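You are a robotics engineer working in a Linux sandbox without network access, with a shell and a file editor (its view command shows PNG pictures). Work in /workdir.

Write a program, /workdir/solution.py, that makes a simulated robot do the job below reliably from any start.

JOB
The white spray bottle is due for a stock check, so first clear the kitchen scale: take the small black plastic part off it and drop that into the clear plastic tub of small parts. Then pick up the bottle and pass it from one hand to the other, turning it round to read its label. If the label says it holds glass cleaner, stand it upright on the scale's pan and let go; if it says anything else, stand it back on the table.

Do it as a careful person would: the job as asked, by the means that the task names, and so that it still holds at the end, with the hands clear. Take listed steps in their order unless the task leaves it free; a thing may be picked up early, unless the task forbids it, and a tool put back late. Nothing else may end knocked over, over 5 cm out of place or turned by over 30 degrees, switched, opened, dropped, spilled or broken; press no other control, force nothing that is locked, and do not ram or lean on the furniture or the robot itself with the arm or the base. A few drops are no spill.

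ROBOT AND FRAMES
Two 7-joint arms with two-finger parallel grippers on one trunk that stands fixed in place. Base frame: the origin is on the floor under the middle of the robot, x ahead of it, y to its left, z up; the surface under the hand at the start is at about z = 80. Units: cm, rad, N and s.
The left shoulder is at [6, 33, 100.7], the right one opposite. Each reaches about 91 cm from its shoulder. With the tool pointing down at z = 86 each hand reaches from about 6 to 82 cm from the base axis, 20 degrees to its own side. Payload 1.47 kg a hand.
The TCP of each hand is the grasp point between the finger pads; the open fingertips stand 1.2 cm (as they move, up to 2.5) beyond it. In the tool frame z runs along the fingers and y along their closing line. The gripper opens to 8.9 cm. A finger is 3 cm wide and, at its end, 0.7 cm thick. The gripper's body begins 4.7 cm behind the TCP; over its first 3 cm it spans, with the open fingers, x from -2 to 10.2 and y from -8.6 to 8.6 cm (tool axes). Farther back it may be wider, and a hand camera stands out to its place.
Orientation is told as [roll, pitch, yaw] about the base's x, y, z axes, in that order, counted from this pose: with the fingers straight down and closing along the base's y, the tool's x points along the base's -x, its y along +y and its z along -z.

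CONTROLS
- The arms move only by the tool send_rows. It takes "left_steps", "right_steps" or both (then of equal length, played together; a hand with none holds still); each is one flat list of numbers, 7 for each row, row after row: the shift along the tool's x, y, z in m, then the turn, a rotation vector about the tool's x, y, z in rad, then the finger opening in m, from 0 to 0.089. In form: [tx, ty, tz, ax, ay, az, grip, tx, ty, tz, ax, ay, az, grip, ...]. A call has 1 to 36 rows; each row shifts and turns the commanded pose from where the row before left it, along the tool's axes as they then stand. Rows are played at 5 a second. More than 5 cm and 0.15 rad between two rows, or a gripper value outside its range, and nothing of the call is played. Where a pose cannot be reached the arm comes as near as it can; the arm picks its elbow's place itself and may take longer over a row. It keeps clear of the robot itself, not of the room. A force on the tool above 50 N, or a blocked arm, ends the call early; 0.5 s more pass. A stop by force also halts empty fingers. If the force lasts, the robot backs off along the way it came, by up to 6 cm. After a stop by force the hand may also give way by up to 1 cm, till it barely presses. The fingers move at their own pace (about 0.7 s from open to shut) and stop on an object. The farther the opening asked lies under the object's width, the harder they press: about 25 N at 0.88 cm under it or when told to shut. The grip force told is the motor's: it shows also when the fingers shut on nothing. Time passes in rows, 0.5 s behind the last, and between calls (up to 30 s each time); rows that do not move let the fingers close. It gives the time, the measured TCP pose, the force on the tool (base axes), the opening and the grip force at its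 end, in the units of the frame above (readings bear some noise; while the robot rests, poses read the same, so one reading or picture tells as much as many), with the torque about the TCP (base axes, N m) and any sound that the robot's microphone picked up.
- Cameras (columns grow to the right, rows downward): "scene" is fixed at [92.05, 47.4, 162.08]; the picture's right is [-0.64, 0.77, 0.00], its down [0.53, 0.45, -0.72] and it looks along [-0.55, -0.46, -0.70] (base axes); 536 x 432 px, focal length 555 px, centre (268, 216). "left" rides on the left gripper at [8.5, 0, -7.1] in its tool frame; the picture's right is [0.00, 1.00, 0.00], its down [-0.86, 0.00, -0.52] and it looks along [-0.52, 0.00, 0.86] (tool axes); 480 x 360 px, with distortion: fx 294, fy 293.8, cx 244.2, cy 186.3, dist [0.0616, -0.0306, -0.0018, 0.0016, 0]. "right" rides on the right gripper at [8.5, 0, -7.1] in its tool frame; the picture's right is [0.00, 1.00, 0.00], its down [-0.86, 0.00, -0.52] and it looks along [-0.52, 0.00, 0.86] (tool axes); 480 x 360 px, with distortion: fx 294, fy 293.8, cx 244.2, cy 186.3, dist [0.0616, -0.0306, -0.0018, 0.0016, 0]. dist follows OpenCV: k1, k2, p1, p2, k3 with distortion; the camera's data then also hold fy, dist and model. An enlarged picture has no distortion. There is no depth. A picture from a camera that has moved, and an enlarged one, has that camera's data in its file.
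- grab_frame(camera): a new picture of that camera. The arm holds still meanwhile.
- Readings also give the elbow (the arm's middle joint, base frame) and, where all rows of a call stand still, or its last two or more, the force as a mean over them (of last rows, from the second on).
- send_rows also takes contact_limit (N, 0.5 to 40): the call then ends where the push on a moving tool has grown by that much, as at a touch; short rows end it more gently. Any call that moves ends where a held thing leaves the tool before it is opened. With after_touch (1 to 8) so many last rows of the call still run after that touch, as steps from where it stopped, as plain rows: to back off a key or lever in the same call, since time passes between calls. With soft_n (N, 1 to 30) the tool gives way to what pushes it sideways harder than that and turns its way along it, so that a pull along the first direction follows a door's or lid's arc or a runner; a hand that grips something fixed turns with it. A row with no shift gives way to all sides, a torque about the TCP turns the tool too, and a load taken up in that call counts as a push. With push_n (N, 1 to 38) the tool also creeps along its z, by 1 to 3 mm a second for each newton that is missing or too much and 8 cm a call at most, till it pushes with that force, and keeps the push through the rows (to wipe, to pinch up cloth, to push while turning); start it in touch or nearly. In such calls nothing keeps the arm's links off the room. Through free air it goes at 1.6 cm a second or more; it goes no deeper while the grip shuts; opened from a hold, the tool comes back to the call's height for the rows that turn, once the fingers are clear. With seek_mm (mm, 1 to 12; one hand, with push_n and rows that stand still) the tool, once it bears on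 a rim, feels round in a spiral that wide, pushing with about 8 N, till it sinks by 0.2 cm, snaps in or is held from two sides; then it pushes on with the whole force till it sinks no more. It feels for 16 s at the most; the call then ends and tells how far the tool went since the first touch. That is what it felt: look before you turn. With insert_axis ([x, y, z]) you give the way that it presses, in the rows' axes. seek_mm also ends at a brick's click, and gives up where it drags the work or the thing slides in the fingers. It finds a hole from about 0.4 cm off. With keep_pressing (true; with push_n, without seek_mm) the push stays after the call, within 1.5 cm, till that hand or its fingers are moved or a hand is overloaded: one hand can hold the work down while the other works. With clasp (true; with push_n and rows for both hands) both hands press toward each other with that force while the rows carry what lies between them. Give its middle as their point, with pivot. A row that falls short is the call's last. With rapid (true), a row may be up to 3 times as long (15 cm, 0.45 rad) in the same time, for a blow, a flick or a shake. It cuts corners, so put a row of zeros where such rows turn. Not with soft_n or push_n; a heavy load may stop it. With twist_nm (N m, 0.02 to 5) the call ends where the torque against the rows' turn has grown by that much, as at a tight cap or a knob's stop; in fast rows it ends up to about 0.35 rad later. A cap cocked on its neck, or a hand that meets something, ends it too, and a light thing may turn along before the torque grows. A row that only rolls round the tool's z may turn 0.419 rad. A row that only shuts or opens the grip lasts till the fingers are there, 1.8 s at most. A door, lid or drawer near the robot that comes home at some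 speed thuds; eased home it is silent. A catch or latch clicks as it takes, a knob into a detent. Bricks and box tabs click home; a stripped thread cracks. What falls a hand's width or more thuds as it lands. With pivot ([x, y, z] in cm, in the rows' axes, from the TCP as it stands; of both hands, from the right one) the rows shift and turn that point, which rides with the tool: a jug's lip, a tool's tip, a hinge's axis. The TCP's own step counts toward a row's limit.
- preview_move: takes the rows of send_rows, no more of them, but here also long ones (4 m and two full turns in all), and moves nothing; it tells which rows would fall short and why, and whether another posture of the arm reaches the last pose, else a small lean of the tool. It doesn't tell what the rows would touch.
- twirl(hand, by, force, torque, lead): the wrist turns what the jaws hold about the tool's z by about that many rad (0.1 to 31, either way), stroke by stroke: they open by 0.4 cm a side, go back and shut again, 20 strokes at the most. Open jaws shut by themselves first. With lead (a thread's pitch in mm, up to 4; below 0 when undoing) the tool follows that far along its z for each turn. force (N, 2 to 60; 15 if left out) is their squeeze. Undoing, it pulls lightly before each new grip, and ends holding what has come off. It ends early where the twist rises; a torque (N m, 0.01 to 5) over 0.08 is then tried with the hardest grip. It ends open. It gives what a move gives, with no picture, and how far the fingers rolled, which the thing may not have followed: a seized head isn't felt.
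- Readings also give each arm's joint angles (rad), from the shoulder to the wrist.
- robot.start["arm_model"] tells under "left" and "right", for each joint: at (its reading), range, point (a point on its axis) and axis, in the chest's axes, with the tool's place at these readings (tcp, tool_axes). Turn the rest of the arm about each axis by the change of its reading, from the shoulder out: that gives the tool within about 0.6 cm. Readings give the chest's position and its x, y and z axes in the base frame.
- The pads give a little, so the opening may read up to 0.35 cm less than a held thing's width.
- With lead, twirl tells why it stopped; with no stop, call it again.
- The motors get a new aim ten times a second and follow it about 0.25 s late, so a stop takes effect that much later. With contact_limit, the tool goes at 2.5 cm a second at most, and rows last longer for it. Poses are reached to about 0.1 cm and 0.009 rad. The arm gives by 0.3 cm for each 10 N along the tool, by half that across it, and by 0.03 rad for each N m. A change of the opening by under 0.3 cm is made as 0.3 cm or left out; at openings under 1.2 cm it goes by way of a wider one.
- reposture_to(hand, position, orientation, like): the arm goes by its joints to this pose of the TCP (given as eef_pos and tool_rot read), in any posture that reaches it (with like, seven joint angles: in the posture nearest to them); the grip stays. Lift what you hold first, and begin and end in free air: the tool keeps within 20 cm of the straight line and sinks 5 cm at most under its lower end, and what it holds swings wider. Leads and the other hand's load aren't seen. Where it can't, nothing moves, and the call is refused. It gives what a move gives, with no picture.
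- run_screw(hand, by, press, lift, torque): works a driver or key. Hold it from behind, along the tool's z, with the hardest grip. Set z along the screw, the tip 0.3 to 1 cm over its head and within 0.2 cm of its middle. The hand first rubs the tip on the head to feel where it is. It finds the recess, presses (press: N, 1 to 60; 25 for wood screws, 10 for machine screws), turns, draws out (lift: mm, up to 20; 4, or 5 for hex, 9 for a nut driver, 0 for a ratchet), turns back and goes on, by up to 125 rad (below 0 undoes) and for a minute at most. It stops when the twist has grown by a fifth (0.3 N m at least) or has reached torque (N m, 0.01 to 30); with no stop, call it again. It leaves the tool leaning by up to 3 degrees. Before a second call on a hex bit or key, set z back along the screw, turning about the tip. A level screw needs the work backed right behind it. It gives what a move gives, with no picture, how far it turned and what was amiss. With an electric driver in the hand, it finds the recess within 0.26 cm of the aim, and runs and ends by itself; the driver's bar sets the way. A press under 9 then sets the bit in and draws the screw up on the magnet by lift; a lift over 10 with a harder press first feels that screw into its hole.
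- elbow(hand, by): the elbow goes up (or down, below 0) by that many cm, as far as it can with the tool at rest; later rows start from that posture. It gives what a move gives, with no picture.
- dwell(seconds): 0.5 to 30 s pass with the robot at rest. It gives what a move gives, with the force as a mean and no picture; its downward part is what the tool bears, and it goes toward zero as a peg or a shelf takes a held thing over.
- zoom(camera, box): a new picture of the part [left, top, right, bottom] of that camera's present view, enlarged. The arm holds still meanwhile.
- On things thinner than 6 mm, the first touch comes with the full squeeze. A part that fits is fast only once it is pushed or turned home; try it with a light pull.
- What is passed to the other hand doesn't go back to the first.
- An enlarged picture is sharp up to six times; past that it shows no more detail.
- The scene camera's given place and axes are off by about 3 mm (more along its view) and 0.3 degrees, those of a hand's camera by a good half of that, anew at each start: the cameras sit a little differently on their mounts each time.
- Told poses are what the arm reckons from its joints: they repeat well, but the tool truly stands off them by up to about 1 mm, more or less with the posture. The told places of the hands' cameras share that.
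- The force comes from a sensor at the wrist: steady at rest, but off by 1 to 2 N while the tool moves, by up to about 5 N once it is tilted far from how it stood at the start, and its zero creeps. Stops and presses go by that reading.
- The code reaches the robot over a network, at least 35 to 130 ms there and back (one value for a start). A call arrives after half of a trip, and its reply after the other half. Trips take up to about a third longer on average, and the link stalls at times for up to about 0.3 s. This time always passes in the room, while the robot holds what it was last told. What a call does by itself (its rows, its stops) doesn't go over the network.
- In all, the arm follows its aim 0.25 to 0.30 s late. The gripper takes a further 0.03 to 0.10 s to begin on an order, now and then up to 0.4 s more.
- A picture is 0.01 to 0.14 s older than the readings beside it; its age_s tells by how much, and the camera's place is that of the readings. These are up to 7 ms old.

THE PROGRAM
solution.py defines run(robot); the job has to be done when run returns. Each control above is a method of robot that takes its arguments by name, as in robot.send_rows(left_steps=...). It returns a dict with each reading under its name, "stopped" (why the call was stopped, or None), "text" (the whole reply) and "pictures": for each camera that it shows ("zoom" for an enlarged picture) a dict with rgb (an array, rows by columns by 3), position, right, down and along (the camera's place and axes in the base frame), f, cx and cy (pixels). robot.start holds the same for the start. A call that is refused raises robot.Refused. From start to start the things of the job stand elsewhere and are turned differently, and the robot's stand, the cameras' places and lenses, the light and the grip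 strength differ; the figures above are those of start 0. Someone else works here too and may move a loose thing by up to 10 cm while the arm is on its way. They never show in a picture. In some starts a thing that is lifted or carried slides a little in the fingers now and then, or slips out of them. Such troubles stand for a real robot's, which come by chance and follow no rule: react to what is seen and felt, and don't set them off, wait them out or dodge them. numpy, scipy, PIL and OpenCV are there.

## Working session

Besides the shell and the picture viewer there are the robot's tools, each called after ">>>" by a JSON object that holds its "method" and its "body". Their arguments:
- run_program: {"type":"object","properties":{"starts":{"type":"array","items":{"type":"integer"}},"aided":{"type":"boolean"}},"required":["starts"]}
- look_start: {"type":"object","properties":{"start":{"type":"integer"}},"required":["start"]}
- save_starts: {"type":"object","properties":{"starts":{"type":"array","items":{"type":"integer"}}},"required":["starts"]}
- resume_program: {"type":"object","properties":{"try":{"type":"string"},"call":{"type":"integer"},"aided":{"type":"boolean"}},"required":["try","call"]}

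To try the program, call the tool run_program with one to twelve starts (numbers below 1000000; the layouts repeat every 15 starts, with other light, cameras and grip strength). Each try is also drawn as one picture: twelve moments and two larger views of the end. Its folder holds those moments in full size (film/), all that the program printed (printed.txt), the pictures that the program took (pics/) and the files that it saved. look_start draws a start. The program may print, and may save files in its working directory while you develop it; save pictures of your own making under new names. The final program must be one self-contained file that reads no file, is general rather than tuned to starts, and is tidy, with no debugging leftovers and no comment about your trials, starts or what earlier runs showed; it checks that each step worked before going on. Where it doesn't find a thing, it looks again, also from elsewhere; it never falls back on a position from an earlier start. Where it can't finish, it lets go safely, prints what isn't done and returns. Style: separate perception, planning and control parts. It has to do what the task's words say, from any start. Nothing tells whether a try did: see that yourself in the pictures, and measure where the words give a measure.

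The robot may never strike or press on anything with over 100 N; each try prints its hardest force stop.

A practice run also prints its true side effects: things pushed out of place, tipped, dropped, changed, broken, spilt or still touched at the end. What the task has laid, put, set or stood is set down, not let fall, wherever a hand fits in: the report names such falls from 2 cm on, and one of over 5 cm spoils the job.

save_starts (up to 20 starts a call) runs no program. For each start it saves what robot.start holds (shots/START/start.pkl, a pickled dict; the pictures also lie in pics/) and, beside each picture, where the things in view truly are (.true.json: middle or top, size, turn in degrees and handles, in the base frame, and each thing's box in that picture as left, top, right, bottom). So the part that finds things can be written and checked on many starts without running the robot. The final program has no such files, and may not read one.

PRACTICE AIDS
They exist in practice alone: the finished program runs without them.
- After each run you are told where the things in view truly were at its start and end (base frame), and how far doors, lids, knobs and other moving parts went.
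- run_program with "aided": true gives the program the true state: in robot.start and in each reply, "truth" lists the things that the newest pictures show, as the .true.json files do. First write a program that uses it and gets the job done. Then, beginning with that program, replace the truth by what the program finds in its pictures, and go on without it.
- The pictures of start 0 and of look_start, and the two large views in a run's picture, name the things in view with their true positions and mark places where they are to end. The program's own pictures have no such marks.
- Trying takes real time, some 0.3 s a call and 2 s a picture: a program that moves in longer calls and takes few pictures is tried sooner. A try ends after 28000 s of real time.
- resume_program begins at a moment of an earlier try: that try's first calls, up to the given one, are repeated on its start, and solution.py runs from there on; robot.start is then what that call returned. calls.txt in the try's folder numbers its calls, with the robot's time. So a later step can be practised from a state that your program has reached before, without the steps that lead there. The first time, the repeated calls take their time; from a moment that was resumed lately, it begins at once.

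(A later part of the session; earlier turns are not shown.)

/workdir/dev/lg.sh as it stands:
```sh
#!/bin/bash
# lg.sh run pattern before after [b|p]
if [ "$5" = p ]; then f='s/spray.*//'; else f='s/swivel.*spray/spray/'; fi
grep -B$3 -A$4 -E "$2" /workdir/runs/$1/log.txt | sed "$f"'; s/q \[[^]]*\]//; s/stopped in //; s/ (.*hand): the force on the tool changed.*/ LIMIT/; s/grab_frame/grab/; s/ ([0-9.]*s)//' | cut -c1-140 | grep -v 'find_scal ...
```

>>> {"method": "run_program", "body": {"starts": [85,86,87,88,89,90,91,92,93,94,95,96], "aided": true}}

```text
start 85: the program ran to its end; ended at 158 s after 82 calls; force stops 0; side effects: none; picture: runs/027_start85/film.png
truly, at the start (base frame, cm): swivel housing middle [44.2, -19.4, 82.9], turned -62.0 degrees; plastic tub middle [74.2, -2.7, 82.4], turned -137.0 degrees; spray bottle middle [47.0, 11.1, 93.5], turned 92.0 degrees; kitchen scale pan top [49.8, -20.0, 81.8], turned -90.0 degrees; spray bottle trigger middle [47.1, 7.5, 102.5], turned to -0.0 degrees (shut 0.0, open 20.0); kitchen scale tare button middle [39.4, -25.5, 81.9], slid to -0.0 (shut 0.0, open 0.2); kitchen scale middle [48.0, -20.0, 80.9], turned -90.0 degrees; rechargeable battery middle [60.8, 17.6, 82.8], turned -15.0 degrees; rechargeable battery middle [61.0, 19.8, 82.8], turned -38.0 degrees; rechargeable battery middle [61.1, 21.9, 82.8], turned -61.0 degrees; repair form pad middle [62.9, 7.6, 80.3], turned -97.0 degrees; rechargeable battery middle [61.3, 24.1, 82.8], turned -84.0 degrees; rechargeable battery middle [61.4, 26.2, 82.8], turned -107.0 degrees; battery rack middle [61.2, 23.0, 80.8], turned -94.0 degrees; rechargeable battery middle [61.6, 28.3, 82.8], turned -130.0 degrees; lamp driver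 board middle [62.5, -16.0, 80.9], turned -71.0 degrees
truly, at the end (base frame, cm): swivel housing middle [76.1, -1.7, 81.5], turned -66.0 degrees; plastic tub middle [74.2, -2.7, 82.4], turned -137.0 degrees; spray bottle middle [49.6, -20.7, 95.3], turned -90.0 degrees; kitchen scale pan top [49.8, -20.0, 81.8], turned -90.0 degrees; cross-head terminal screw middle [62.3, -40.6, 82.8], turned to 0.0 degrees (shut 0.0, open 340.0); terminal block middle [62.5, -39.0, 81.3], turned -97.0 degrees; kitchen scale tare button middle [39.4, -25.5, 81.9], slid to -0.0 (shut 0.0, open 0.2); cleaning brush middle [61.5, -53.0, 81.7], turned -78.0 degrees; spray bottle trigger middle [49.6, -17.0, 104.3], turned to -0.0 degrees (shut 0.0, open 20.0); kitchen scale middle [48.0, -20.0, 80.9], turned -90.0 degrees; radio board middle [63.5, -26.5, 80.9], turned -114.0 degrees; lid middle [71.0, -50.0, 84.7], turned -120.0 degrees; stripped cable end middle [73.1, -35.7, 82.0], turned -70.0 degrees; flux jar middle [71.0, -50.0, 82.5], turned -120.0 degrees; cable lug block middle [74.0, -38.0, 81.2], turned -70.0 degrees; lamp driver board middle [62.5, -16.0, 80.9], turned -71.0 degrees
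truly, parts that move: spray bottle trigger turns from 0 (shut) to 20 (open) degrees: -0 at the start, -0 to -0 on the way, -0 at the end; kitchen scale tare button slides from 0 (shut) to 2 (open) mm: -0 at the start, -0 to -0 on the way, -0 at the end; slotted terminal screw turns from 0 (shut) to 340 (open) degrees: 0 at the start, 0 to 0 on the way, 0 at the end; cross-head terminal screw turns from 0 (shut) to 340 (open) degrees: 0 at the start, 0 to 0 on the way, 0 at the end; bit case lid turns from 0 (shut) to 150 (open) degrees: -0 at the start, -0 to -0 on the way, -0 at the end
The black part is not between the fingers; looking again.
The black part is in the tub.
The bottle is passed over. Its label says GLASS CLEANER.
The bottle stands on the scale.

start 86: the program ran to its end; ended at 144 s after 78 calls; force stops 0; side effects: none; picture: runs/027_start86/film.png
truly, at the start (base frame, cm): swivel housing middle [51.7, -25.2, 82.9], turned -56.0 degrees; plastic tub middle [74.2, -2.7, 82.4], turned -137.0 degrees; spray bottle middle [50.4, 8.6, 93.5], turned -28.0 degrees; kitchen scale pan top [49.8, -20.0, 81.8], turned -90.0 degrees; spray bottle trigger middle [47.1, 10.3, 102.5], turned to -0.0 degrees (shut 0.0, open 20.0); rechargeable battery middle [60.8, 17.6, 82.8], turned -15.0 degrees; rechargeable battery middle [61.0, 19.8, 82.8], turned -38.0 degrees; rechargeable battery middle [61.1, 21.9, 82.8], turned -61.0 degrees; kitchen scale tare button middle [39.4, -25.5, 81.9], slid to -0.0 (shut 0.0, open 0.2); repair form pad middle [62.9, 7.6, 80.3], turned -97.0 degrees; rechargeable battery middle [61.3, 24.1, 82.8], turned -84.0 degrees; rechargeable battery middle [61.4, 26.2, 82.8], turned -107.0 degrees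; battery rack middle [61.2, 23.0, 80.8], turned -94.0 degrees; kitchen scale middle [48.0, -20.0, 80.9], turned -90.0 degrees; rechargeable battery middle [61.6, 28.3, 82.8], turned -130.0 degrees
truly, at the end (base frame, cm): swivel housing middle [73.6, -2.7, 81.4], turned -10.0 degrees; plastic tub middle [74.3, -2.4, 82.4], turned -135.0 degrees; spray bottle middle [49.0, -20.2, 95.3], turned -90.0 degrees; kitchen scale pan top [49.8, -20.0, 81.8], turned -90.0 degrees; terminal block middle [62.5, -39.0, 81.3], turned -97.0 degrees; kitchen scale tare button middle [39.4, -25.5, 81.9], slid to -0.0 (shut 0.0, open 0.2); cleaning brush middle [61.5, -53.0, 81.7], turned -78.0 degrees; kitchen scale middle [48.0, -20.0, 80.9], turned -90.0 degrees; spray bottle trigger middle [49.0, -16.6, 104.3], turned to -0.0 degrees (shut 0.0, open 20.0); radio board middle [63.5, -26.5, 80.9], turned -114.0 degrees; lid middle [71.0, -50.0, 84.7], turned -120.0 degrees; stripped cable end middle [73.1, -35.7, 82.0], turned -70.0 degrees; flux jar middle [71.0, -50.0, 82.5], turned -120.0 degrees; cable lug block middle [74.0, -38.0, 81.2], turned -70.0 degrees; lamp driver board middle [62.5, -16.0, 80.9], turned -71.0 degrees; sooted glass fuse middle [69.6, -20.8, 80.3], turned -55.0 degrees
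truly, parts that move: spray bottle trigger turns from 0 (shut) to 20 (open) degrees: -0 at the start, -0 to -0 on the way, -0 at the end; kitchen scale tare button slides from 0 (shut) to 2 (open) mm: -0 at the start, -0 to -0 on the way, -0 at the end; slotted terminal screw turns from 0 (shut) to 340 (open) degrees: 0 at the start, 0 to 0 on the way, 0 at the end; cross-head terminal screw turns from 0 (shut) to 340 (open) degrees: 0 at the start, 0 to 0 on the way, 0 at the end; pouch zip slides from 0 (shut) to 110 (open) mm: 0 at the start, 0 to 0 on the way, 0 at the end; bit case lid turns from 0 (shut) to 150 (open) degrees: -0 at the start, -0 to -0 on the way, -0 at the end; bit case latch turns from 0 (shut) to 75 (open) degrees: 0 at the start, 0 to 0 on the way, 0 at the end
The black part is not between the fingers; looking again.
The black part is in the tub.
The bottle is passed over. Its label says GLASS CLEANER.
The bottle stands on the scale.

start 87: the program ran to its end; ended at 136 s after 72 calls; force stops 0; side effects: none; picture: runs/027_start87/film.png
truly, at the start (base frame, cm): swivel housing middle [54.3, -19.6, 82.9], turned 91.0 degrees; plastic tub middle [74.2, -2.7, 82.4], turned -137.0 degrees; spray bottle middle [38.9, 1.6, 93.5], turned -152.0 degrees; kitchen scale pan top [49.8, -20.0, 81.8], turned -90.0 degrees; spray bottle trigger middle [42.2, 3.3, 102.5], turned to -0.0 degrees (shut 0.0, open 20.0); kitchen scale tare button middle [39.4, -25.5, 81.9], slid to -0.0 (shut 0.0, open 0.2); kitchen scale middle [48.0, -20.0, 80.9], turned -90.0 degrees; rechargeable battery middle [60.8, 17.6, 82.8], turned -15.0 degrees; rechargeable battery middle [61.0, 19.8, 82.8], turned -38.0 degrees; slotted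 terminal screw middle [62.7, -37.4, 82.8], turned to 0.0 degrees (shut 0.0, open 340.0); rechargeable battery middle [61.1, 21.9, 82.8], turned -61.0 degrees; cross-head terminal screw middle [62.3, -40.6, 82.8], turned to 0.0 degrees (shut 0.0, open 340.0); radio board middle [63.5, -26.5, 80.9], turned -114.0 degrees; rechargeable battery middle [61.3, 24.1, 82.8], turned -84.0 degrees; terminal block middle [62.5, -39.0, 81.3], turned -97.0 degrees; repair form pad middle [62.9, 7.6, 80.3], turned -97.0 degrees
truly, at the end (base frame, cm): swivel housing middle [75.8, -1.7, 81.5], turned 95.0 degrees; plastic tub middle [74.2, -2.7, 82.4], turned -137.0 degrees; spray bottle middle [49.6, -20.7, 95.3], turned -90.0 degrees; kitchen scale pan top [49.8, -20.0, 81.8], turned -90.0 degrees; terminal block middle [62.5, -39.0, 81.3], turned -97.0 degrees; kitchen scale tare button middle [39.4, -25.5, 81.9], slid to -0.0 (shut 0.0, open 0.2); cleaning brush middle [61.5, -53.0, 81.7], turned -78.0 degrees; spray bottle trigger middle [49.6, -17.0, 104.3], turned to -0.0 degrees (shut 0.0, open 20.0); radio board middle [63.5, -26.5, 80.9], turned -114.0 degrees; kitchen scale middle [48.0, -20.0, 80.9], turned -90.0 degrees; lid middle [71.0, -50.0, 84.7], turned -120.0 degrees; stripped cable end middle [73.1, -35.7, 82.0], turned -70.0 degrees; flux jar middle [71.0, -50.0, 82.5], turned -120.0 degrees; cable lug block middle [74.0, -38.0, 81.2], turned -70.0 degrees; lamp driver board middle [62.5, -16.0, 80.9], turned -71.0 degrees; sooted glass fuse middle [69.6, -20.8, 80.3], turned -55.0 degrees
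truly, parts that move: spray bottle trigger turns from 0 (shut) to 20 (open) degrees: -0 at the start, -0 to -0 on the way, -0 at the end; kitchen scale tare button slides from 0 (shut) to 2 (open) mm: -0 at the start, -0 to -0 on the way, -0 at the end; slotted terminal screw turns from 0 (shut) to 340 (open) degrees: 0 at the start, 0 to 0 on the way, 0 at the end; cross-head terminal screw turns from 0 (shut) to 340 (open) degrees: 0 at the start, 0 to 0 on the way, 0 at the end; pouch zip slides from 0 (shut) to 110 (open) mm: 0 at the start, 0 to 0 on the way, 0 at the end; bit case lid turns from 0 (shut) to 150 (open) degrees: -0 at the start, -0 to -0 on the way, -0 at the end; bit case latch turns from 0 (shut) to 75 (open) degrees: 0 at the start, 0 to 0 on the way, 0 at the end
The black part is in the tub.
The bottle is passed over. Its label says GLASS CLEANER.
The bottle stands on the scale.

start 88: the program ran to its end; ended at 135 s after 71 calls; force stops 0; side effects: none; picture: runs/027_start88/film.png
truly, at the start (base frame, cm): swivel housing middle [53.2, -8.0, 82.9], turned 92.0 degrees; plastic tub middle [74.2, 7.3, 82.4], turned -137.0 degrees; spray bottle middle [48.0, 8.4, 93.5], turned -78.0 degrees; kitchen scale pan top [49.8, -10.0, 81.8], turned -90.0 degrees; spray bottle trigger middle [47.3, 12.0, 102.5], turned to -0.0 degrees (shut 0.0, open 20.0); kitchen scale tare button middle [39.4, -15.5, 81.9], slid to -0.0 (shut 0.0, open 0.2); kitchen scale middle [48.0, -10.0, 80.9], turned -90.0 degrees; rechargeable battery middle [60.8, 27.6, 82.8], turned -15.0 degrees; rechargeable battery middle [61.0, 29.8, 82.8], turned -38.0 degrees; slotted terminal screw middle [62.7, -27.4, 82.8], turned to 0.0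 degrees (shut 0.0, open 340.0); repair form pad middle [62.9, 17.6, 80.3], turned -97.0 degrees; rechargeable battery middle [61.1, 31.9, 82.8], turned -61.0 degrees; radio board middle [63.5, -16.5, 80.9], turned -114.0 degrees; cross-head terminal screw middle [62.3, -30.6, 82.8], turned to 0.0 degrees (shut 0.0, open 340.0); rechargeable battery middle [61.3, 34.1, 82.8], turned -84.0 degrees; lamp driver board middle [62.5, -6.0, 80.9], turned -71.0 degrees
truly, at the end (base frame, cm): swivel housing middle [76.3, 8.2, 81.5], turned 84.0 degrees; plastic tub middle [74.2, 7.3, 82.4], turned -137.0 degrees; spray bottle middle [49.8, -9.9, 95.3], turned -89.0 degrees; kitchen scale pan top [49.8, -10.0, 81.8], turned -90.0 degrees; terminal block middle [62.5, -29.0, 81.3], turned -97.0 degrees; kitchen scale tare button middle [39.4, -15.5, 81.9], slid to -0.0 (shut 0.0, open 0.2); cleaning brush middle [61.5, -43.0, 81.7], turned -78.0 degrees; kitchen scale middle [48.0, -10.0, 80.9], turned -90.0 degrees; radio board middle [63.5, -16.5, 80.9], turned -114.0 degrees; spray bottle trigger middle [49.8, -6.2, 104.3], turned to -0.0 degrees (shut 0.0, open 20.0); lid middle [71.0, -40.0, 84.7], turned -120.0 degrees; stripped cable end middle [73.1, -25.7, 82.0], turned -70.0 degrees; flux jar middle [71.0, -40.0, 82.5], turned -120.0 degrees; cable lug block middle [74.0, -28.0, 81.2], turned -70.0 degrees; lamp driver board middle [62.5, -6.0, 80.9], turned -71.0 degrees; sooted glass fuse middle [69.6, -10.8, 80.3], turned -55.0 degrees
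truly, parts that move: spray bottle trigger turns from 0 (shut) to 20 (open) degrees: -0 at the start, -0 to -0 on the way, -0 at the end; kitchen scale tare button slides from 0 (shut) to 2 (open) mm: -0 at the start, -0 to -0 on the way, -0 at the end; slotted terminal screw turns from 0 (shut) to 340 (open) degrees: 0 at the start, 0 to 0 on the way, 0 at the end; cross-head terminal screw turns from 0 (shut) to 340 (open) degrees: 0 at the start, 0 to 0 on the way, 0 at the end; pouch zip slides from 0 (shut) to 110 (open) mm: 0 at the start, 0 to 0 on the way, 0 at the end; bit case lid turns from 0 (shut) to 150 (open) degrees: -0 at the start, -0 to -0 on the way, -0 at the end
The black part is in the tub.
The bottle is passed over. Its label says GLASS CLEANER.
The bottle stands on the scale.

start 89: the program ran to its end; ended at 159 s after 80 calls; force stops 0; side effects: none; picture: runs/027_start89/film.png
truly, at the start (base frame, cm): swivel housing middle [43.8, -12.7, 82.9], turned 108.0 degrees; plastic tub middle [74.2, 7.3, 82.4], turned -137.0 degrees; spray bottle middle [47.5, 20.2, 93.5], turned 133.0 degrees; kitchen scale pan top [49.8, -10.0, 81.8], turned -90.0 degrees; spray bottle trigger middle [50.0, 17.5, 102.5], turned to -0.0 degrees (shut 0.0, open 20.0); kitchen scale tare button middle [39.4, -15.5, 81.9], slid to -0.0 (shut 0.0, open 0.2); kitchen scale middle [48.0, -10.0, 80.9], turned -90.0 degrees; slotted terminal screw middle [62.7, -27.4, 82.8], turned to 0.0 degrees (shut 0.0, open 340.0); radio board middle [63.5, -16.5, 80.9], turned -114.0 degrees; cross-head terminal screw middle [62.3, -30.6, 82.8], turned to 0.0 degrees (shut 0.0, open 340.0); lamp driver board middle [62.5, -6.0, 80.9], turned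 -71.0 degrees; terminal block middle [62.5, -29.0, 81.3], turned -97.0 degrees; rechargeable battery middle [60.8, 27.6, 82.8], turned -15.0 degrees; rechargeable battery middle [61.0, 29.8, 82.8], turned -38.0 degrees; repair form pad middle [62.9, 17.6, 80.3], turned -97.0 degrees; rechargeable battery middle [61.1, 31.9, 82.8], turned -61.0 degrees
truly, at the end (base frame, cm): swivel housing middle [75.7, 8.2, 81.5], turned 104.0 degrees; plastic tub middle [74.2, 7.3, 82.4], turned -137.0 degrees; spray bottle middle [49.4, -9.9, 95.3], turned -90.0 degrees; terminal block middle [62.5, -29.0, 81.3], turned -97.0 degrees; kitchen scale tare button middle [39.4, -15.5, 81.9], slid to -0.0 (shut 0.0, open 0.2); cleaning brush middle [61.5, -43.0, 81.7], turned -78.0 degrees; kitchen scale middle [48.0, -10.0, 80.9], turned -90.0 degrees; spray bottle trigger middle [49.5, -6.2, 104.3], turned to -0.0 degrees (shut 0.0, open 20.0); radio board middle [63.5, -16.5, 80.9], turned -114.0 degrees; lid middle [71.0, -40.0, 84.7], turned -120.0 degrees; flux jar middle [71.0, -40.0, 82.5], turned -120.0 degrees; cable lug block middle [74.0, -28.0, 81.2], turned -70.0 degrees; lamp driver board middle [62.5, -6.0, 80.9], turned -71.0 degrees; sooted glass fuse middle [69.6, -10.8, 80.3], turned -55.0 degrees; test lead middle [81.3, -46.5, 80.5]; test lead middle [82.7, -47.3, 80.5]
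truly, parts that move: spray bottle trigger turns from 0 (shut) to 20 (open) degrees: -0 at the start, -0 to -0 on the way, -0 at the end; kitchen scale tare button slides from 0 (shut) to 2 (open) mm: -0 at the start, -0 to -0 on the way, -0 at the end; slotted terminal screw turns from 0 (shut) to 340 (open) degrees: 0 at the start, 0 to 0 on the way, 0 at the end; cross-head terminal screw turns from 0 (shut) to 340 (open) degrees: 0 at the start, 0 to 0 on the way, 0 at the end; bit case lid turns from 0 (shut) to 150 (open) degrees: -0 at the start, -0 to -0 on the way, -0 at the end; bit case latch turns from 0 (shut) to 75 (open) degrees: 0 at the start, 0 to 0 on the way, 0 at the end; tool pouch lid turns from 0 (shut) to 160 (open) degrees: -0 at the start, -0 to -0 on the way, -0 at the end
The black part is not between the fingers; looking again.
The black part is in the tub.
The bottle is passed over. Its label says GLASS CLEANER.
The bottle stands on the scale.

start 90: the program ran to its end; ended at 190 s after 97 calls; force stops 0; side effects: none; picture: runs/027_start90/film.png
truly, at the start (base frame, cm): swivel housing middle [47.7, -18.8, 82.9], turned -74.0 degrees; plastic tub middle [74.2, 2.3, 82.4], turned -137.0 degrees; spray bottle middle [49.8, 29.1, 93.5], turned 121.0 degrees; kitchen scale pan top [49.8, -15.0, 81.8], turned -90.0 degrees; spray bottle trigger middle [51.7, 25.9, 102.5], turned to -0.0 degrees (shut 0.0, open 20.0); kitchen scale tare button middle [39.4, -20.5, 81.9], slid to -0.0 (shut 0.0, open 0.2); rechargeable battery middle [60.8, 22.6, 82.8], turned -15.0 degrees; rechargeable battery middle [61.0, 24.8, 82.8], turned -38.0 degrees; kitchen scale middle [48.0, -15.0, 80.9], turned -90.0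 degrees; rechargeable battery middle [61.1, 26.9, 82.8], turned -61.0 degrees; rechargeable battery middle [61.3, 29.1, 82.8], turned -84.0 degrees; rechargeable battery middle [61.4, 31.2, 82.8], turned -107.0 degrees; battery rack middle [61.2, 28.0, 80.8], turned -94.0 degrees; rechargeable battery middle [61.6, 33.3, 82.8], turned -130.0 degrees; repair form pad middle [62.9, 12.6, 80.3], turned -97.0 degrees; sponge middle [61.2, 43.0, 81.6]
truly, at the end (base frame, cm): swivel housing middle [76.1, 2.8, 81.5], turned -75.0 degrees; plastic tub middle [74.2, 2.3, 82.4], turned -137.0 degrees; spray bottle middle [49.5, -14.9, 95.3], turned -90.0 degrees; terminal block middle [62.5, -34.0, 81.3], turned -97.0 degrees; kitchen scale tare button middle [39.4, -20.5, 81.9], slid to -0.0 (shut 0.0, open 0.2); cleaning brush middle [61.5, -48.0, 81.7], turned -78.0 degrees; kitchen scale middle [48.0, -15.0, 80.9], turned -90.0 degrees; radio board middle [63.5, -21.5, 80.9], turned -114.0 degrees; spray bottle trigger middle [49.5, -11.2, 104.3], turned to -0.0 degrees (shut 0.0, open 20.0); lid middle [71.0, -45.0, 84.7], turned -120.0 degrees; flux jar middle [71.0, -45.0, 82.5], turned -120.0 degrees; cable lug block middle [74.0, -33.0, 81.2], turned -70.0 degrees; lamp driver board middle [62.5, -11.0, 80.9], turned -71.0 degrees; sooted glass fuse middle [69.6, -15.8, 80.3], turned -55.0 degrees; test lead middle [81.3, -51.5, 80.5]; pouch zip middle [84.2, -18.7, 81.7], slid to 0.0 (shut 0.0, open 11.0)
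truly, parts that move: spray bottle trigger turns from 0 (shut) to 20 (open) degrees: -0 at the start, -0 to -0 on the way, -0 at the end; kitchen scale tare button slides from 0 (shut) to 2 (open) mm: -0 at the start, -0 to -0 on the way, -0 at the end; slotted terminal screw turns from 0 (shut) to 340 (open) degrees: 0 at the start, 0 to 0 on the way, 0 at the end; cross-head terminal screw turns from 0 (shut) to 340 (open) degrees: 0 at the start, 0 to 0 on the way, 0 at the end; pouch zip slides from 0 (shut) to 110 (open) mm: 0 at the start, 0 to 0 on the way, 0 at the end; bit case lid turns from 0 (shut) to 150 (open) degrees: -0 at the start, -0 to -0 on the way, -0 at the end; tool pouch lid turns from 0 (shut) to 160 (open) degrees: -0 at the start, -0 to -0 on the way, -0 at the end
The black part is not between the fingers; looking again.
The black part is in the tub.
Setback: the left hand bears no load.
The bottle is passed over. Its label says GLASS CLEANER.
The bottle stands on the scale.

start 91: the program ran to its end; ended at 197 s after 106 calls; force stops 0; side effects: none; picture: runs/027_start91/film.png
truly, at the start (base frame, cm): swivel housing middle [53.0, -5.0, 82.9], turned 84.0 degrees; plastic tub middle [74.2, 7.3, 82.4], turned -137.0 degrees; spray bottle middle [41.6, 10.3, 93.5], turned -57.0 degrees; kitchen scale pan top [49.8, -10.0, 81.8], turned -90.0 degrees; spray bottle trigger middle [39.6, 13.4, 102.5], turned to -0.0 degrees (shut 0.0, open 20.0); kitchen scale tare button middle [39.4, -15.5, 81.9], slid to -0.0 (shut 0.0, open 0.2); kitchen scale middle [48.0, -10.0, 80.9], turned -90.0 degrees; rechargeable battery middle [60.8, 27.6, 82.8], turned -15.0 degrees; rechargeable battery middle [61.0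, 29.8, 82.8], turned -38.0 degrees; rechargeable battery middle [61.1, 31.9, 82.8], turned -61.0 degrees; rechargeable battery middle [61.3, 34.1, 82.8], turned -84.0 degrees; rechargeable battery middle [61.4, 36.2, 82.8], turned -107.0 degrees; battery rack middle [61.2, 33.0, 80.8], turned -94.0 degrees; repair form pad middle [62.9, 17.6, 80.3], turned -97.0 degrees; rechargeable battery middle [61.6, 38.3, 82.8], turned -130.0 degrees; slotted terminal screw middle [62.7, -27.4, 82.8], turned to 0.0 degrees (shut 0.0, open 340.0)
truly, at the end (base frame, cm): swivel housing middle [76.0, 8.7, 81.5], turned 70.0 degrees; plastic tub middle [74.2, 7.3, 82.4], turned -137.0 degrees; spray bottle middle [49.6, -9.7, 95.3], turned -91.0 degrees; kitchen scale pan top [49.8, -10.0, 81.8], turned -90.0 degrees; terminal block middle [62.5, -29.0, 81.3], turned -97.0 degrees; kitchen scale tare button middle [39.4, -15.5, 81.9], slid to -0.0 (shut 0.0, open 0.2); kitchen scale middle [48.0, -10.0, 80.9], turned -90.0 degrees; cleaning brush middle [61.5, -43.0, 81.7], turned -78.0 degrees; radio board middle [63.5, -16.5, 80.9], turned -114.0 degrees; spray bottle trigger middle [49.6, -6.0, 104.3], turned to -0.0 degrees (shut 0.0, open 20.0); lid middle [71.0, -40.0, 84.7], turned -120.0 degrees; stripped cable end middle [73.1, -25.7, 82.0], turned -70.0 degrees; flux jar middle [71.0, -40.0, 82.5], turned -120.0 degrees; cable lug block middle [74.0, -28.0, 81.2], turned -70.0 degrees; lamp driver board middle [62.5, -6.0, 80.9], turned -71.0 degrees; sooted glass fuse middle [69.6, -10.8, 80.3], turned -55.0 degrees
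truly, parts that move: spray bottle trigger turns from 0 (shut) to 20 (open) degrees: -0 at the start, -0 to -0 on the way, -0 at the end; kitchen scale tare button slides from 0 (shut) to 2 (open) mm: -0 at the start, -0 to -0 on the way, -0 at the end; slotted terminal screw turns from 0 (shut) to 340 (open) degrees: 0 at the start, 0 to 0 on the way, 0 at the end; cross-head terminal screw turns from 0 (shut) to 340 (open) degrees: 0 at the start, 0 to 0 on the way, 0 at the end; bit case lid turns from 0 (shut) to 150 (open) degrees: -0 at the start, -0 to -0 on the way, -0 at the end; pouch zip slides from 0 (shut) to 110 (open) mm: 0 at the start, 0 to 0 on the way, 0 at the end
The black part is in the tub.
Setback: the left hand bears no load.
Setback: the left hand bears no load.
The bottle is passed over. Its label says GLASS CLEANER.
The bottle stands on the scale.

start 92: the program ran to its end; ended at 107 s after 55 calls; force stops 0; side effects: none; picture: runs/027_start92/film.png
truly, at the start (base frame, cm): swivel housing middle [49.0, -20.9, 82.9], turned -60.0 degrees; plastic tub middle [74.2, 2.3, 82.4], turned -137.0 degrees; spray bottle middle [37.8, 7.9, 93.5], turned -22.0 degrees; kitchen scale pan top [49.8, -15.0, 81.8], turned -90.0 degrees; kitchen scale tare button middle [39.4, -20.5, 81.9], slid to -0.0 (shut 0.0, open 0.2); kitchen scale middle [48.0, -15.0, 80.9], turned -90.0 degrees; rechargeable battery middle [60.8, 22.6, 82.8], turned -15.0 degrees; rechargeable battery middle [61.0, 24.8, 82.8], turned -38.0 degrees; repair form pad middle [62.9, 12.6, 80.3], turned -97.0 degrees; rechargeable battery middle [61.1, 26.9, 82.8], turned -61.0 degrees; rechargeable battery middle [61.3, 29.1, 82.8], turned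 -84.0 degrees; battery rack middle [61.2, 28.0, 80.8], turned -94.0 degrees; rechargeable battery middle [61.4, 31.2, 82.8], turned -107.0 degrees; rechargeable battery middle [61.6, 33.3, 82.8], turned -130.0 degrees; lamp driver board middle [62.5, -11.0, 80.9], turned -71.0 degrees; radio board middle [63.5, -21.5, 80.9], turned -114.0 degrees
truly, at the end (base frame, cm): swivel housing middle [75.8, 3.2, 81.5], turned -53.0 degrees; plastic tub middle [74.2, 2.3, 82.4], turned -137.0 degrees; spray bottle middle [44.1, 9.5, 93.5], turned -1.0 degrees; kitchen scale pan top [49.8, -15.0, 81.8], turned -90.0 degrees; kitchen scale tare button middle [39.4, -20.5, 81.9], slid to -0.0 (shut 0.0, open 0.2); kitchen scale middle [48.0, -15.0, 80.9], turned -90.0 degrees; radio board middle [63.5, -21.5, 80.9], turned -114.0 degrees; lamp driver board middle [62.5, -11.0, 80.9], turned -71.0 degrees; spray bottle trigger middle [40.4, 9.6, 102.5], turned to -0.0 degrees (shut 0.0, open 20.0); slotted terminal screw middle [62.7, -32.4, 82.8], turned to 0.0 degrees (shut 0.0, open 340.0); cross-head terminal screw middle [62.3, -35.6, 82.8], turned to 0.0 degrees (shut 0.0, open 340.0); terminal block middle [62.5, -34.0, 81.3], turned -97.0 degrees; stripped cable end middle [73.1, -30.7, 82.0], turned -70.0 degrees; cable lug block middle [74.0, -33.0, 81.2], turned -70.0 degrees; cleaning brush middle [61.5, -48.0, 81.7], turned -78.0 degrees; hinge cap middle [74.7, -0.2, 80.9], turned -145.0 degrees
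truly, parts that move: kitchen scale tare button slides from 0 (shut) to 2 (open) mm: -0 at the start, -0 to -0 on the way, -0 at the end; slotted terminal screw turns from 0 (shut) to 340 (open) degrees: 0 at the start, 0 to 0 on the way, 0 at the end; cross-head terminal screw turns from 0 (shut) to 340 (open) degrees: 0 at the start, 0 to 0 on the way, 0 at the end; spray bottle trigger turns from 0 (shut) to 20 (open) degrees: -0 at the start, -0 to -0 on the way, -0 at the end; bit case lid turns from 0 (shut) to 150 (open) degrees: -0 at the start, -0 to -0 on the way, -0 at the end; bit case latch turns from 0 (shut) to 75 (open) degrees: 0 at the start, 0 to 0 on the way, 0 at the end
The black part is in the tub.
Setback: the bottle slid too far in the fingers.
Stopping: the left hand has no clear way to the bottle's head. Not done: pass the bottle over and read its label; stand the bottle down.

start 93: the program ran to its end; ended at 212 s after 111 calls; force stops 0; side effects: none; picture: runs/027_start93/film.png
truly, at the start (base frame, cm): swivel housing middle [39.7, -13.6, 82.9], turned -111.0 degrees; plastic tub middle [69.2, 7.3, 82.4], turned -137.0 degrees; spray bottle middle [43.8, 9.1, 93.5], turned 67.0 degrees; kitchen scale pan top [44.8, -10.0, 81.8], turned -90.0 degrees; spray bottle trigger middle [42.4, 5.7, 102.5], turned to -0.0 degrees (shut 0.0, open 20.0); kitchen scale tare button middle [34.4, -15.5, 81.9], slid to -0.0 (shut 0.0, open 0.2); kitchen scale middle [43.0, -10.0, 80.9], turned -90.0 degrees; rechargeable battery middle [55.8, 27.6, 82.8], turned -15.0 degrees; rechargeable battery middle [56.0, 29.8, 82.8], turned -38.0 degrees; repair form pad middle [57.9, 17.6, 80.3], turned -97.0 degrees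; rechargeable battery middle [56.1, 31.9, 82.8], turned -61.0 degrees; rechargeable battery middle [56.3, 34.1, 82.8], turned -84.0 degrees; slotted terminal screw middle [57.7, -27.4, 82.8], turned to 0.0 degrees (shut 0.0, open 340.0); battery rack middle [56.2, 33.0, 80.8], turned -94.0 degrees; cross-head terminal screw middle [57.3, -30.6, 82.8], turned to 0.0 degrees (shut 0.0, open 340.0); rechargeable battery middle [56.4, 36.2, 82.8], turned -107.0 degrees
truly, at the end (base frame, cm): swivel housing middle [70.8, 8.2, 81.5], turned -108.0 degrees; plastic tub middle [69.2, 7.3, 82.4], turned -137.0 degrees; spray bottle middle [45.0, -9.6, 95.3], turned -91.0 degrees; kitchen scale pan top [44.8, -10.0, 81.8], turned -90.0 degrees; terminal block middle [57.5, -29.0, 81.3], turned -97.0 degrees; kitchen scale tare button middle [34.4, -15.5, 81.9], slid to -0.0 (shut 0.0, open 0.2); cleaning brush middle [56.5, -43.0, 81.7], turned -78.0 degrees; kitchen scale middle [43.0, -10.0, 80.9], turned -90.0 degrees; radio board middle [58.5, -16.5, 80.9], turned -114.0 degrees; spray bottle trigger middle [45.1, -6.0, 104.3], turned to -0.0 degrees (shut 0.0, open 20.0); lid middle [66.0, -40.0, 84.7], turned -120.0 degrees; stripped cable end middle [68.1, -25.7, 82.0], turned -70.0 degrees; flux jar middle [66.0, -40.0, 82.5], turned -120.0 degrees; cable lug block middle [69.0, -28.0, 81.2], turned -70.0 degrees; lamp driver board middle [57.5, -6.0, 80.9], turned -71.0 degrees; sooted glass fuse middle [64.6, -10.8, 80.3], turned -55.0 degrees
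truly, parts that move: spray bottle trigger turns from 0 (shut) to 20 (open) degrees: -0 at the start, -0 to -0 on the way, -0 at the end; kitchen scale tare button slides from 0 (shut) to 2 (open) mm: -0 at the start, -0 to -0 on the way, -0 at the end; slotted terminal screw turns from 0 (shut) to 340 (open) degrees: 0 at the start, 0 to 0 on the way, 0 at the end; cross-head terminal screw turns from 0 (shut) to 340 (open) degrees: 0 at the start, 0 to 0 on the way, 0 at the end; pouch zip slides from 0 (shut) to 110 (open) mm: 0 at the start, 0 to 0 on the way, 0 at the end; bit case lid turns from 0 (shut) to 150 (open) degrees: -0 at the start, -0 to -0 on the way, -0 at the end
The black part is not between the fingers; looking again.
The black part is in the tub.
Setback: the left hand bears no load.
The bottle is passed over. Its label says GLASS CLEANER.
The bottle stands on the scale.

start 94: the program ran to its end; ended at 63 s after 35 calls; force stops 0; side effects: none; picture: runs/027_start94/film.png
truly, at the start (base frame, cm): swivel housing middle [52.8, -20.2, 82.9], turned 141.0 degrees; plastic tub middle [74.2, 2.3, 82.4], turned -137.0 degrees; spray bottle middle [47.6, 6.8, 93.5], turned -112.0 degrees; kitchen scale pan top [49.8, -15.0, 81.8], turned -90.0 degrees; spray bottle trigger middle [48.9, 10.2, 102.5], turned to -0.0 degrees (shut 0.0, open 20.0); kitchen scale tare button middle [39.4, -20.5, 81.9], slid to -0.0 (shut 0.0, open 0.2); kitchen scale middle [48.0, -15.0, 80.9], turned -90.0 degrees; rechargeable battery middle [60.8, 22.6, 82.8], turned -15.0 degrees; rechargeable battery middle [61.0, 24.8, 82.8], turned -38.0 degrees; repair form pad middle [62.9, 12.6, 80.3], turned -97.0 degrees; rechargeable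 battery middle [61.1, 26.9, 82.8], turned -61.0 degrees; rechargeable battery middle [61.3, 29.1, 82.8], turned -84.0 degrees; battery rack middle [61.2, 28.0, 80.8], turned -94.0 degrees; rechargeable battery middle [61.4, 31.2, 82.8], turned -107.0 degrees; rechargeable battery middle [61.6, 33.3, 82.8], turned -130.0 degrees; lamp driver board middle [62.5, -11.0, 80.9], turned -71.0 degrees
truly, at the end (base frame, cm): swivel housing middle [76.1, 3.2, 81.5], turned 148.0 degrees; plastic tub middle [74.2, 2.3, 82.4], turned -137.0 degrees; spray bottle middle [47.6, 6.8, 93.5], turned -112.0 degrees; kitchen scale pan top [49.8, -15.0, 81.8], turned -90.0 degrees; spray bottle trigger middle [48.9, 10.2, 102.5], turned to -0.0 degrees (shut 0.0, open 20.0); hinge cap middle [74.7, -0.2, 80.9], turned -145.0 degrees; coil spring middle [74.6, 1.3, 80.8], turned 179.0 degrees; lamp driver board middle [62.5, -11.0, 80.9], turned -71.0 degrees; repair form pad middle [62.9, 12.6, 80.3], turned -97.0 degrees; sooted glass fuse middle [69.6, -15.8, 80.3], turned -55.0 degrees; precision screwdriver middle [84.4, -4.2, 80.5], turned -134.0 degrees; radio board middle [63.5, -21.5, 80.9], turned -114.0 degrees; rechargeable battery middle [60.8, 22.6, 82.8], turned -15.0 degrees; hair straightener middle [88.7, -9.0, 80.8], turned -142.0 degrees; pouch zip middle [84.2, -18.7, 81.7], slid to 0.0 (shut 0.0, open 11.0); bit case lid middle [88.2, 12.2, 82.1], turned to -0.0 degrees (shut 0.0, open 150.0)
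truly, parts that move: spray bottle trigger turns from 0 (shut) to 20 (open) degrees: -0 at the start, -0 to -0 on the way, -0 at the end; kitchen scale tare button slides from 0 (shut) to 2 (open) mm: -0 at the start, -0 to -0 on the way, -0 at the end; slotted terminal screw turns from 0 (shut) to 340 (open) degrees: 0 at the start, 0 to 0 on the way, 0 at the end; cross-head terminal screw turns from 0 (shut) to 340 (open) degrees: 0 at the start, 0 to 0 on the way, 0 at the end; bit case lid turns from 0 (shut) to 150 (open) degrees: -0 at the start, -0 to -0 on the way, -0 at the end; pouch zip slides from 0 (shut) to 110 (open) mm: 0 at the start, 0 to 0 on the way, 0 at the end
The black part is in the tub.
Setback: the right hand did not get through: it fell short.
Stopping: the right hand has no clear way to its place for the handover. Not done: pass the bottle over and read its label; stand the bottle down.

start 95: the program ran to its end; ended at 131 s after 71 calls; force stops 0; side effects: none; picture: runs/027_start95/film.png
truly, at the start (base frame, cm): swivel housing middle [52.4, -14.2, 82.9], turned -62.0 degrees; plastic tub middle [79.2, 2.3, 82.4], turned -137.0 degrees; spray bottle middle [45.8, 19.4, 93.5], turned -91.0 degrees; kitchen scale pan top [54.8, -15.0, 81.8], turned -90.0 degrees; spray bottle trigger middle [45.9, 23.1, 102.5], turned to -0.0 degrees (shut 0.0, open 20.0); kitchen scale tare button middle [44.4, -20.5, 81.9], slid to -0.0 (shut 0.0, open 0.2); kitchen scale middle [53.0, -15.0, 80.9], turned -90.0 degrees
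truly, at the end (base frame, cm): swivel housing middle [80.9, 3.8, 81.5], turned -54.0 degrees; plastic tub middle [79.2, 2.3, 82.4], turned -137.0 degrees; spray bottle middle [54.9, -14.9, 95.3], turned -90.0 degrees; kitchen scale pan top [54.8, -15.0, 81.8], turned -90.0 degrees; cross-head terminal screw middle [67.3, -35.6, 82.8], turned to 0.0 degrees (shut 0.0, open 340.0); slotted terminal screw middle [67.7, -32.4, 82.8], turned to 0.0 degrees (shut 0.0, open 340.0); terminal block middle [67.5, -34.0, 81.3], turned -97.0 degrees; kitchen scale tare button middle [44.4, -20.5, 81.9], slid to -0.0 (shut 0.0, open 0.2); cleaning brush middle [66.5, -48.0, 81.7], turned -78.0 degrees; kitchen scale middle [53.0, -15.0, 80.9], turned -90.0 degrees; radio board middle [68.5, -21.5, 80.9], turned -114.0 degrees; spray bottle trigger middle [54.9, -11.2, 104.3], turned to -0.0 degrees (shut 0.0, open 20.0); lid middle [76.0, -45.0, 84.7], turned -120.0 degrees; stripped cable end middle [78.1, -30.7, 82.0], turned -70.0 degrees; flux jar middle [76.0, -45.0, 82.5], turned -120.0 degrees; cable lug block middle [79.0, -33.0, 81.2], turned -70.0 degrees
truly, parts that move: spray bottle trigger turns from 0 (shut) to 20 (open) degrees: -0 at the start, -0 to -0 on the way, -0 at the end; kitchen scale tare button slides from 0 (shut) to 2 (open) mm: -0 at the start, -0 to -0 on the way, -0 at the end; slotted terminal screw turns from 0 (shut) to 340 (open) degrees: 0 at the start, 0 to 0 on the way, 0 at the end; cross-head terminal screw turns from 0 (shut) to 340 (open) degrees: 0 at the start, 0 to 0 on the way, 0 at the end; pouch zip slides from 0 (shut) to 110 (open) mm: 0 at the start, 0 to 0 on the way, 0 at the end; bit case lid turns from 0 (shut) to 150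 (open) degrees: -0 at the start, -0 to -0 on the way, -0 at the end; bit case latch turns from 0 (shut) to 75 (open) degrees: 0 at the start, 0 to 0 on the way, 0 at the end
The black part is in the tub.
The bottle is passed over. Its label says GLASS CLEANER.
The bottle stands on the scale.

start 96: the program ran to its end; ended at 153 s after 74 calls; force stops 0; side effects: none; picture: runs/027_start96/film.png
truly, at the start (base frame, cm): swivel housing middle [43.5, -22.0, 82.9], turned -80.0 degrees; plastic tub middle [74.2, 2.3, 82.4], turned -137.0 degrees; spray bottle middle [42.7, 32.7, 93.5], turned 85.0 degrees; kitchen scale pan top [49.8, -15.0, 81.8], turned -90.0 degrees; spray bottle trigger middle [42.4, 29.1, 102.5], turned to -0.0 degrees (shut 0.0, open 20.0); kitchen scale tare button middle [39.4, -20.5, 81.9], slid to -0.0 (shut 0.0, open 0.2); cross-head terminal screw middle [62.3, -35.6, 82.8], turned to 0.0 degrees (shut 0.0, open 340.0); slotted terminal screw middle [62.7, -32.4, 82.8], turned to 0.0 degrees (shut 0.0, open 340.0); kitchen scale middle [48.0, -15.0, 80.9], turned -90.0 degrees; terminal block middle [62.5, -34.0, 81.3], turned -97.0 degrees; cleaning brush middle [61.5, -48.0, 81.7], turned -78.0 degrees; radio board middle [63.5, -21.5, 80.9], turned -114.0 degrees; lid middle [71.0, -45.0, 84.7], turned -120.0 degrees; stripped cable end middle [73.1, -30.7, 82.0], turned -70.0 degrees; flux jar middle [71.0, -45.0, 82.5], turned -120.0 degrees; lamp driver board middle [62.5, -11.0, 80.9], turned -71.0 degrees
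truly, at the end (base frame, cm): swivel housing middle [75.7, 3.3, 81.5], turned -69.0 degrees; plastic tub middle [74.2, 2.3, 82.4], turned -137.0 degrees; spray bottle middle [49.3, -14.4, 95.3], turned -91.0 degrees; kitchen scale pan top [49.8, -15.0, 81.8], turned -90.0 degrees; terminal block middle [62.5, -34.0, 81.3], turned -97.0 degrees; kitchen scale tare button middle [39.4, -20.5, 81.9], slid to -0.0 (shut 0.0, open 0.2); kitchen scale middle [48.0, -15.0, 80.9], turned -90.0 degrees; radio board middle [63.5, -21.5, 80.9], turned -114.0 degrees; cleaning brush middle [61.5, -48.0, 81.7], turned -78.0 degrees; spray bottle trigger middle [49.3, -10.7, 104.3], turned to -0.0 degrees (shut 0.0, open 20.0); lid middle [71.0, -45.0, 84.7], turned -120.0 degrees; stripped cable end middle [73.1, -30.7, 82.0], turned -70.0 degrees; flux jar middle [71.0, -45.0, 82.5], turned -120.0 degrees; cable lug block middle [74.0, -33.0, 81.2], turned -70.0 degrees; lamp driver board middle [62.5, -11.0, 80.9], turned -71.0 degrees; sooted glass fuse middle [69.6, -15.8, 80.3], turned -55.0 degrees
truly, parts that move: spray bottle trigger turns from 0 (shut) to 20 (open) degrees: -0 at the start, -0 to -0 on the way, -0 at the end; kitchen scale tare button slides from 0 (shut) to 2 (open) mm: -0 at the start, -0 to -0 on the way, -0 at the end; cross-head terminal screw turns from 0 (shut) to 340 (open) degrees: 0 at the start, 0 to 0 on the way, 0 at the end; slotted terminal screw turns from 0 (shut) to 340 (open) degrees: 0 at the start, 0 to 0 on the way, 0 at the end; bit case lid turns from 0 (shut) to 150 (open) degrees: -0 at the start, -0 to -0 on the way, -0 at the end; bit case latch turns from 0 (shut) to 75 (open) degrees: 0 at the start, 0 to 0 on the way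, 0 at the end
The black part is in the tub.
The bottle is passed over. Its label says GLASS CLEANER.
The bottle stands on the scale.
```

```bash
cd /workdir && for r in 027_start90 027_start91 027_start93; do echo == $r; dev/lg.sh $r "bears no load" 9 8 | grep -v find_scale; done
```

```text
== 027_start90
39 send l t 71.9 [49.6, 29.52, 114.86]  F [-0.6, 0.1, 0.2] w 8.87 
40 grab left view 16 spray  [49.8, 29.1, 93.5] 121.0 0
   fit_bottle [49.68 29.32 80.  ] yaw -58.9 tilt 0.0 s=14.1 True
41 send l t 73.5 [49.73, 29.27, 109.86]  F [0.0, 0.0, 0.2] w 8.87 
42 send l t 76.1 [49.72, 29.38, 104.99]  F [-0.2, -0.4, -0.1] w 8.87 
43 grab left view 17 spray  [49.8, 29.1, 93.5] 121.0 0
   fit_bottle [49.68 29.32 80.  ] yaw -58.5 tilt 0.0 s=15.5 True
44 send l t 78.0 [49.72, 29.34, 105.13]  F [-0.3, -1.4, 3.3] w 2.4 
45 send l t 79.3 [49.76, 29.36, 108.11]  F [-0.6, -0.4, 2.6] w 2.4 
PRINT Setback: the left hand bears no load.
46 send r t 80.3 [45.31, -17.97, 98.48]  F [2.0, 0.9, 0.3] w 8.84 
47 send r t 82.1 [45.32, -28.0, 98.49]  F [2.3, 1.2, 0.4] w 8.84 
48 send l t 83.5 [49.75, 29.37, 107.98]  F [-0.1, 0.3, -0.3] w 4.88 
49 send l t 85.3 [49.64, 29.36, 117.94]  F [0.0, 0.2, -0.2] w 4.88 
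50 grab scene view 18 spray  [49.5, 29.4, 93.5] 121.0 0
51 grab left view 19 spray  [49.5, 29.4, 93.5] 121.0 0
   find_bottle [49.36 29.66 80.  ] yaw -58.3 tilt 0.0
52 send r t 94.2 [45.34, -17.87, 98.5]  F [2.3, 1.2, 0.5] w 8.84 
== 027_start91
32 grab left view 13 spray  [41.6, 10.3, 93.5] -57.0 0
   fit_bottle [41.74 10.06 80.  ] yaw 123.8 tilt 0.0 s=14.4 True
33 send l t 68.3 [41.67, 10.04, 109.88]  F [-0.2, 0.2, 0.1] w 8.88 
34 send l t 71.0 [41.79, 10.13, 104.86]  F [0.2, -0.5, -0.1] w 8.88 
35 grab left view 14 spray  [41.6, 10.3, 93.5] -57.0 0
   fit_bottle [41.62 10.3  80.  ] yaw 123.3 tilt 0.0 s=7.8 True
36 send l t 73.0 [41.76, 10.04, 105.16]  F [-1.4, 1.3, 5.1] w 2.41 
37 send l t 75.3 [41.78, 10.12, 107.71]  F [0.0, 0.1, -2.8] w 2.41 
38 send l t 76.6 [41.9, 9.97, 109.04]  F [-0.8, -0.3, 0.5] w 2.44 
PRINT Setback: the left hand bears no load.
39 send r t 77.7 [45.08, -12.78, 98.57]  F [0.9, -1.9, 1.2] w 8.84 
40 send r t 79.6 [45.05, -22.77, 98.51]  F [0.9, -2.0, 1.3] w 8.84 
41 send l t 83.0 [41.82, 10.01, 108.69]  F [0.2, 0.2, 0.3] w 4.88 
42 send l t 84.9 [41.72, 9.97, 118.31]  F [-0.1, -0.1, -0.2] w 4.88 
43 grab scene view 15 spray  [41.6, 10.3, 93.5] -56.0 0
44 grab left view 16 spray  [41.6, 10.3, 93.5] -56.0 0
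   find_bottle [41.79 10.13 80.  ] yaw 124.3 tilt 0.0
45 send r t 94.8 [44.96, -12.72, 98.52]  F [0.5, -2.1, 1.2] w 8.84 
--
49 grab left view 17 spray  [41.6, 10.3, 93.5] -56.0 0
   fit_bottle [41.85 10.01 80.  ] yaw 123.8 tilt 0.0 s=14.2 True
50 send l t 100.1 [41.77, 9.95, 109.83]  F [0.0, 0.0, 0.2] w 8.88 
51 send l t 102.8 [41.93, 10.04, 104.89]  F [0.0, 0.3, 0.4] w 8.88 
52 grab left view 18 spray  [41.6, 10.3, 93.5] -56.0 0
   fit_bottle [41.67 10.25 80.  ] yaw 124.3 tilt 0.0 s=7.8 True
53 send l t 104.7 [41.89, 9.96, 105.16]  F [-0.8, 0.0, 4.2] w 2.41 
54 send l t 106.2 [41.88, 10.01, 107.85]  F [0.0, 0.0, -8.0] w 2.41 
55 send l t 107.5 [41.93, 9.88, 108.52]  F [0.1, -1.2, 0.6] w 2.41 
PRINT Setback: the left hand bears no load.
56 send r t 108.6 [44.98, -12.73, 98.51]  F [0.7, -1.8, 1.4] w 8.84 
57 send r t 110.5 [44.97, -22.76, 98.53]  F [0.6, -2.1, 1.2] w 8.84 
58 send l t 113.0 [41.96, 9.94, 108.52]  F [0.2, 0.3, 0.0] w 4.88 
59 send l t 114.9 [41.83, 9.95, 118.15]  F [0.0, 0.2, -0.1] w 4.88 
60 grab scene view 19 spray  [41.8, 10.0, 93.5] -56.0 0
61 grab left view 20 spray  [41.8, 10.0, 93.5] -56.0 0
   find_bottle [41.97  9.82 80.  ] yaw 124.3 tilt 0.0
62 send r t 120.5 [45.06, -12.65, 98.56]  F [0.8, -1.9, 1.2] w 8.84 
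== 027_start93
39 send l t 72.6 [44.15, 9.52, 114.99]  F [-0.5, 0.2, 0.4] w 8.88 
40 grab left view 16 spray  [43.8, 9.1, 93.5] 67.0 0
   fit_bottle [43.9   9.58 80.  ] yaw -112.0 tilt 0.0 s=11.3 True
41 send l t 74.1 [43.98, 9.63, 109.84]  F [-0.4, 0.0, 0.4] w 8.88 
42 send l t 76.7 [43.89, 9.46, 104.89]  F [-0.2, -0.1, 0.3] w 8.88 
43 grab left view 17 spray  [43.8, 9.1, 93.5] 67.0 0
   fit_bottle [44.02 10.   80.  ] yaw -111.0 tilt 0.0 s=10.4 True
44 send l t 78.5 [43.95, 9.51, 105.11]  F [-1.3, 0.8, 3.3] w 2.39 
45 send l t 80.7 [43.87, 9.47, 107.98]  F [-0.5, 0.1, 3.5] w 2.39 
PRINT Setback: the left hand bears no load.
46 send r t 81.7 [42.03, -12.5, 98.51]  F [0.4, 0.4, 0.1] w 8.84 
47 send r t 83.5 [42.04, -22.49, 98.52]  F [0.6, 0.4, 0.1] w 8.84 
48 send l t 85.6 [43.91, 9.45, 107.91]  F [-0.3, 0.0, 0.1] w 4.87 
49 send l t 87.4 [43.85, 9.47, 117.88]  F [-0.1, 0.0, 0.0] w 4.87 
50 grab scene view 18 spray  [43.7, 9.3, 93.5] 68.0 0
51 grab left view 19 spray  [43.7, 9.3, 93.5] 68.0 0
   find_bottle [43.86  9.76 80.  ] yaw -111.7 tilt 0.0
52 send r t 99.2 [41.95, -12.5, 98.47]  F [0.8, 0.5, 0.0] w 8.84 
```

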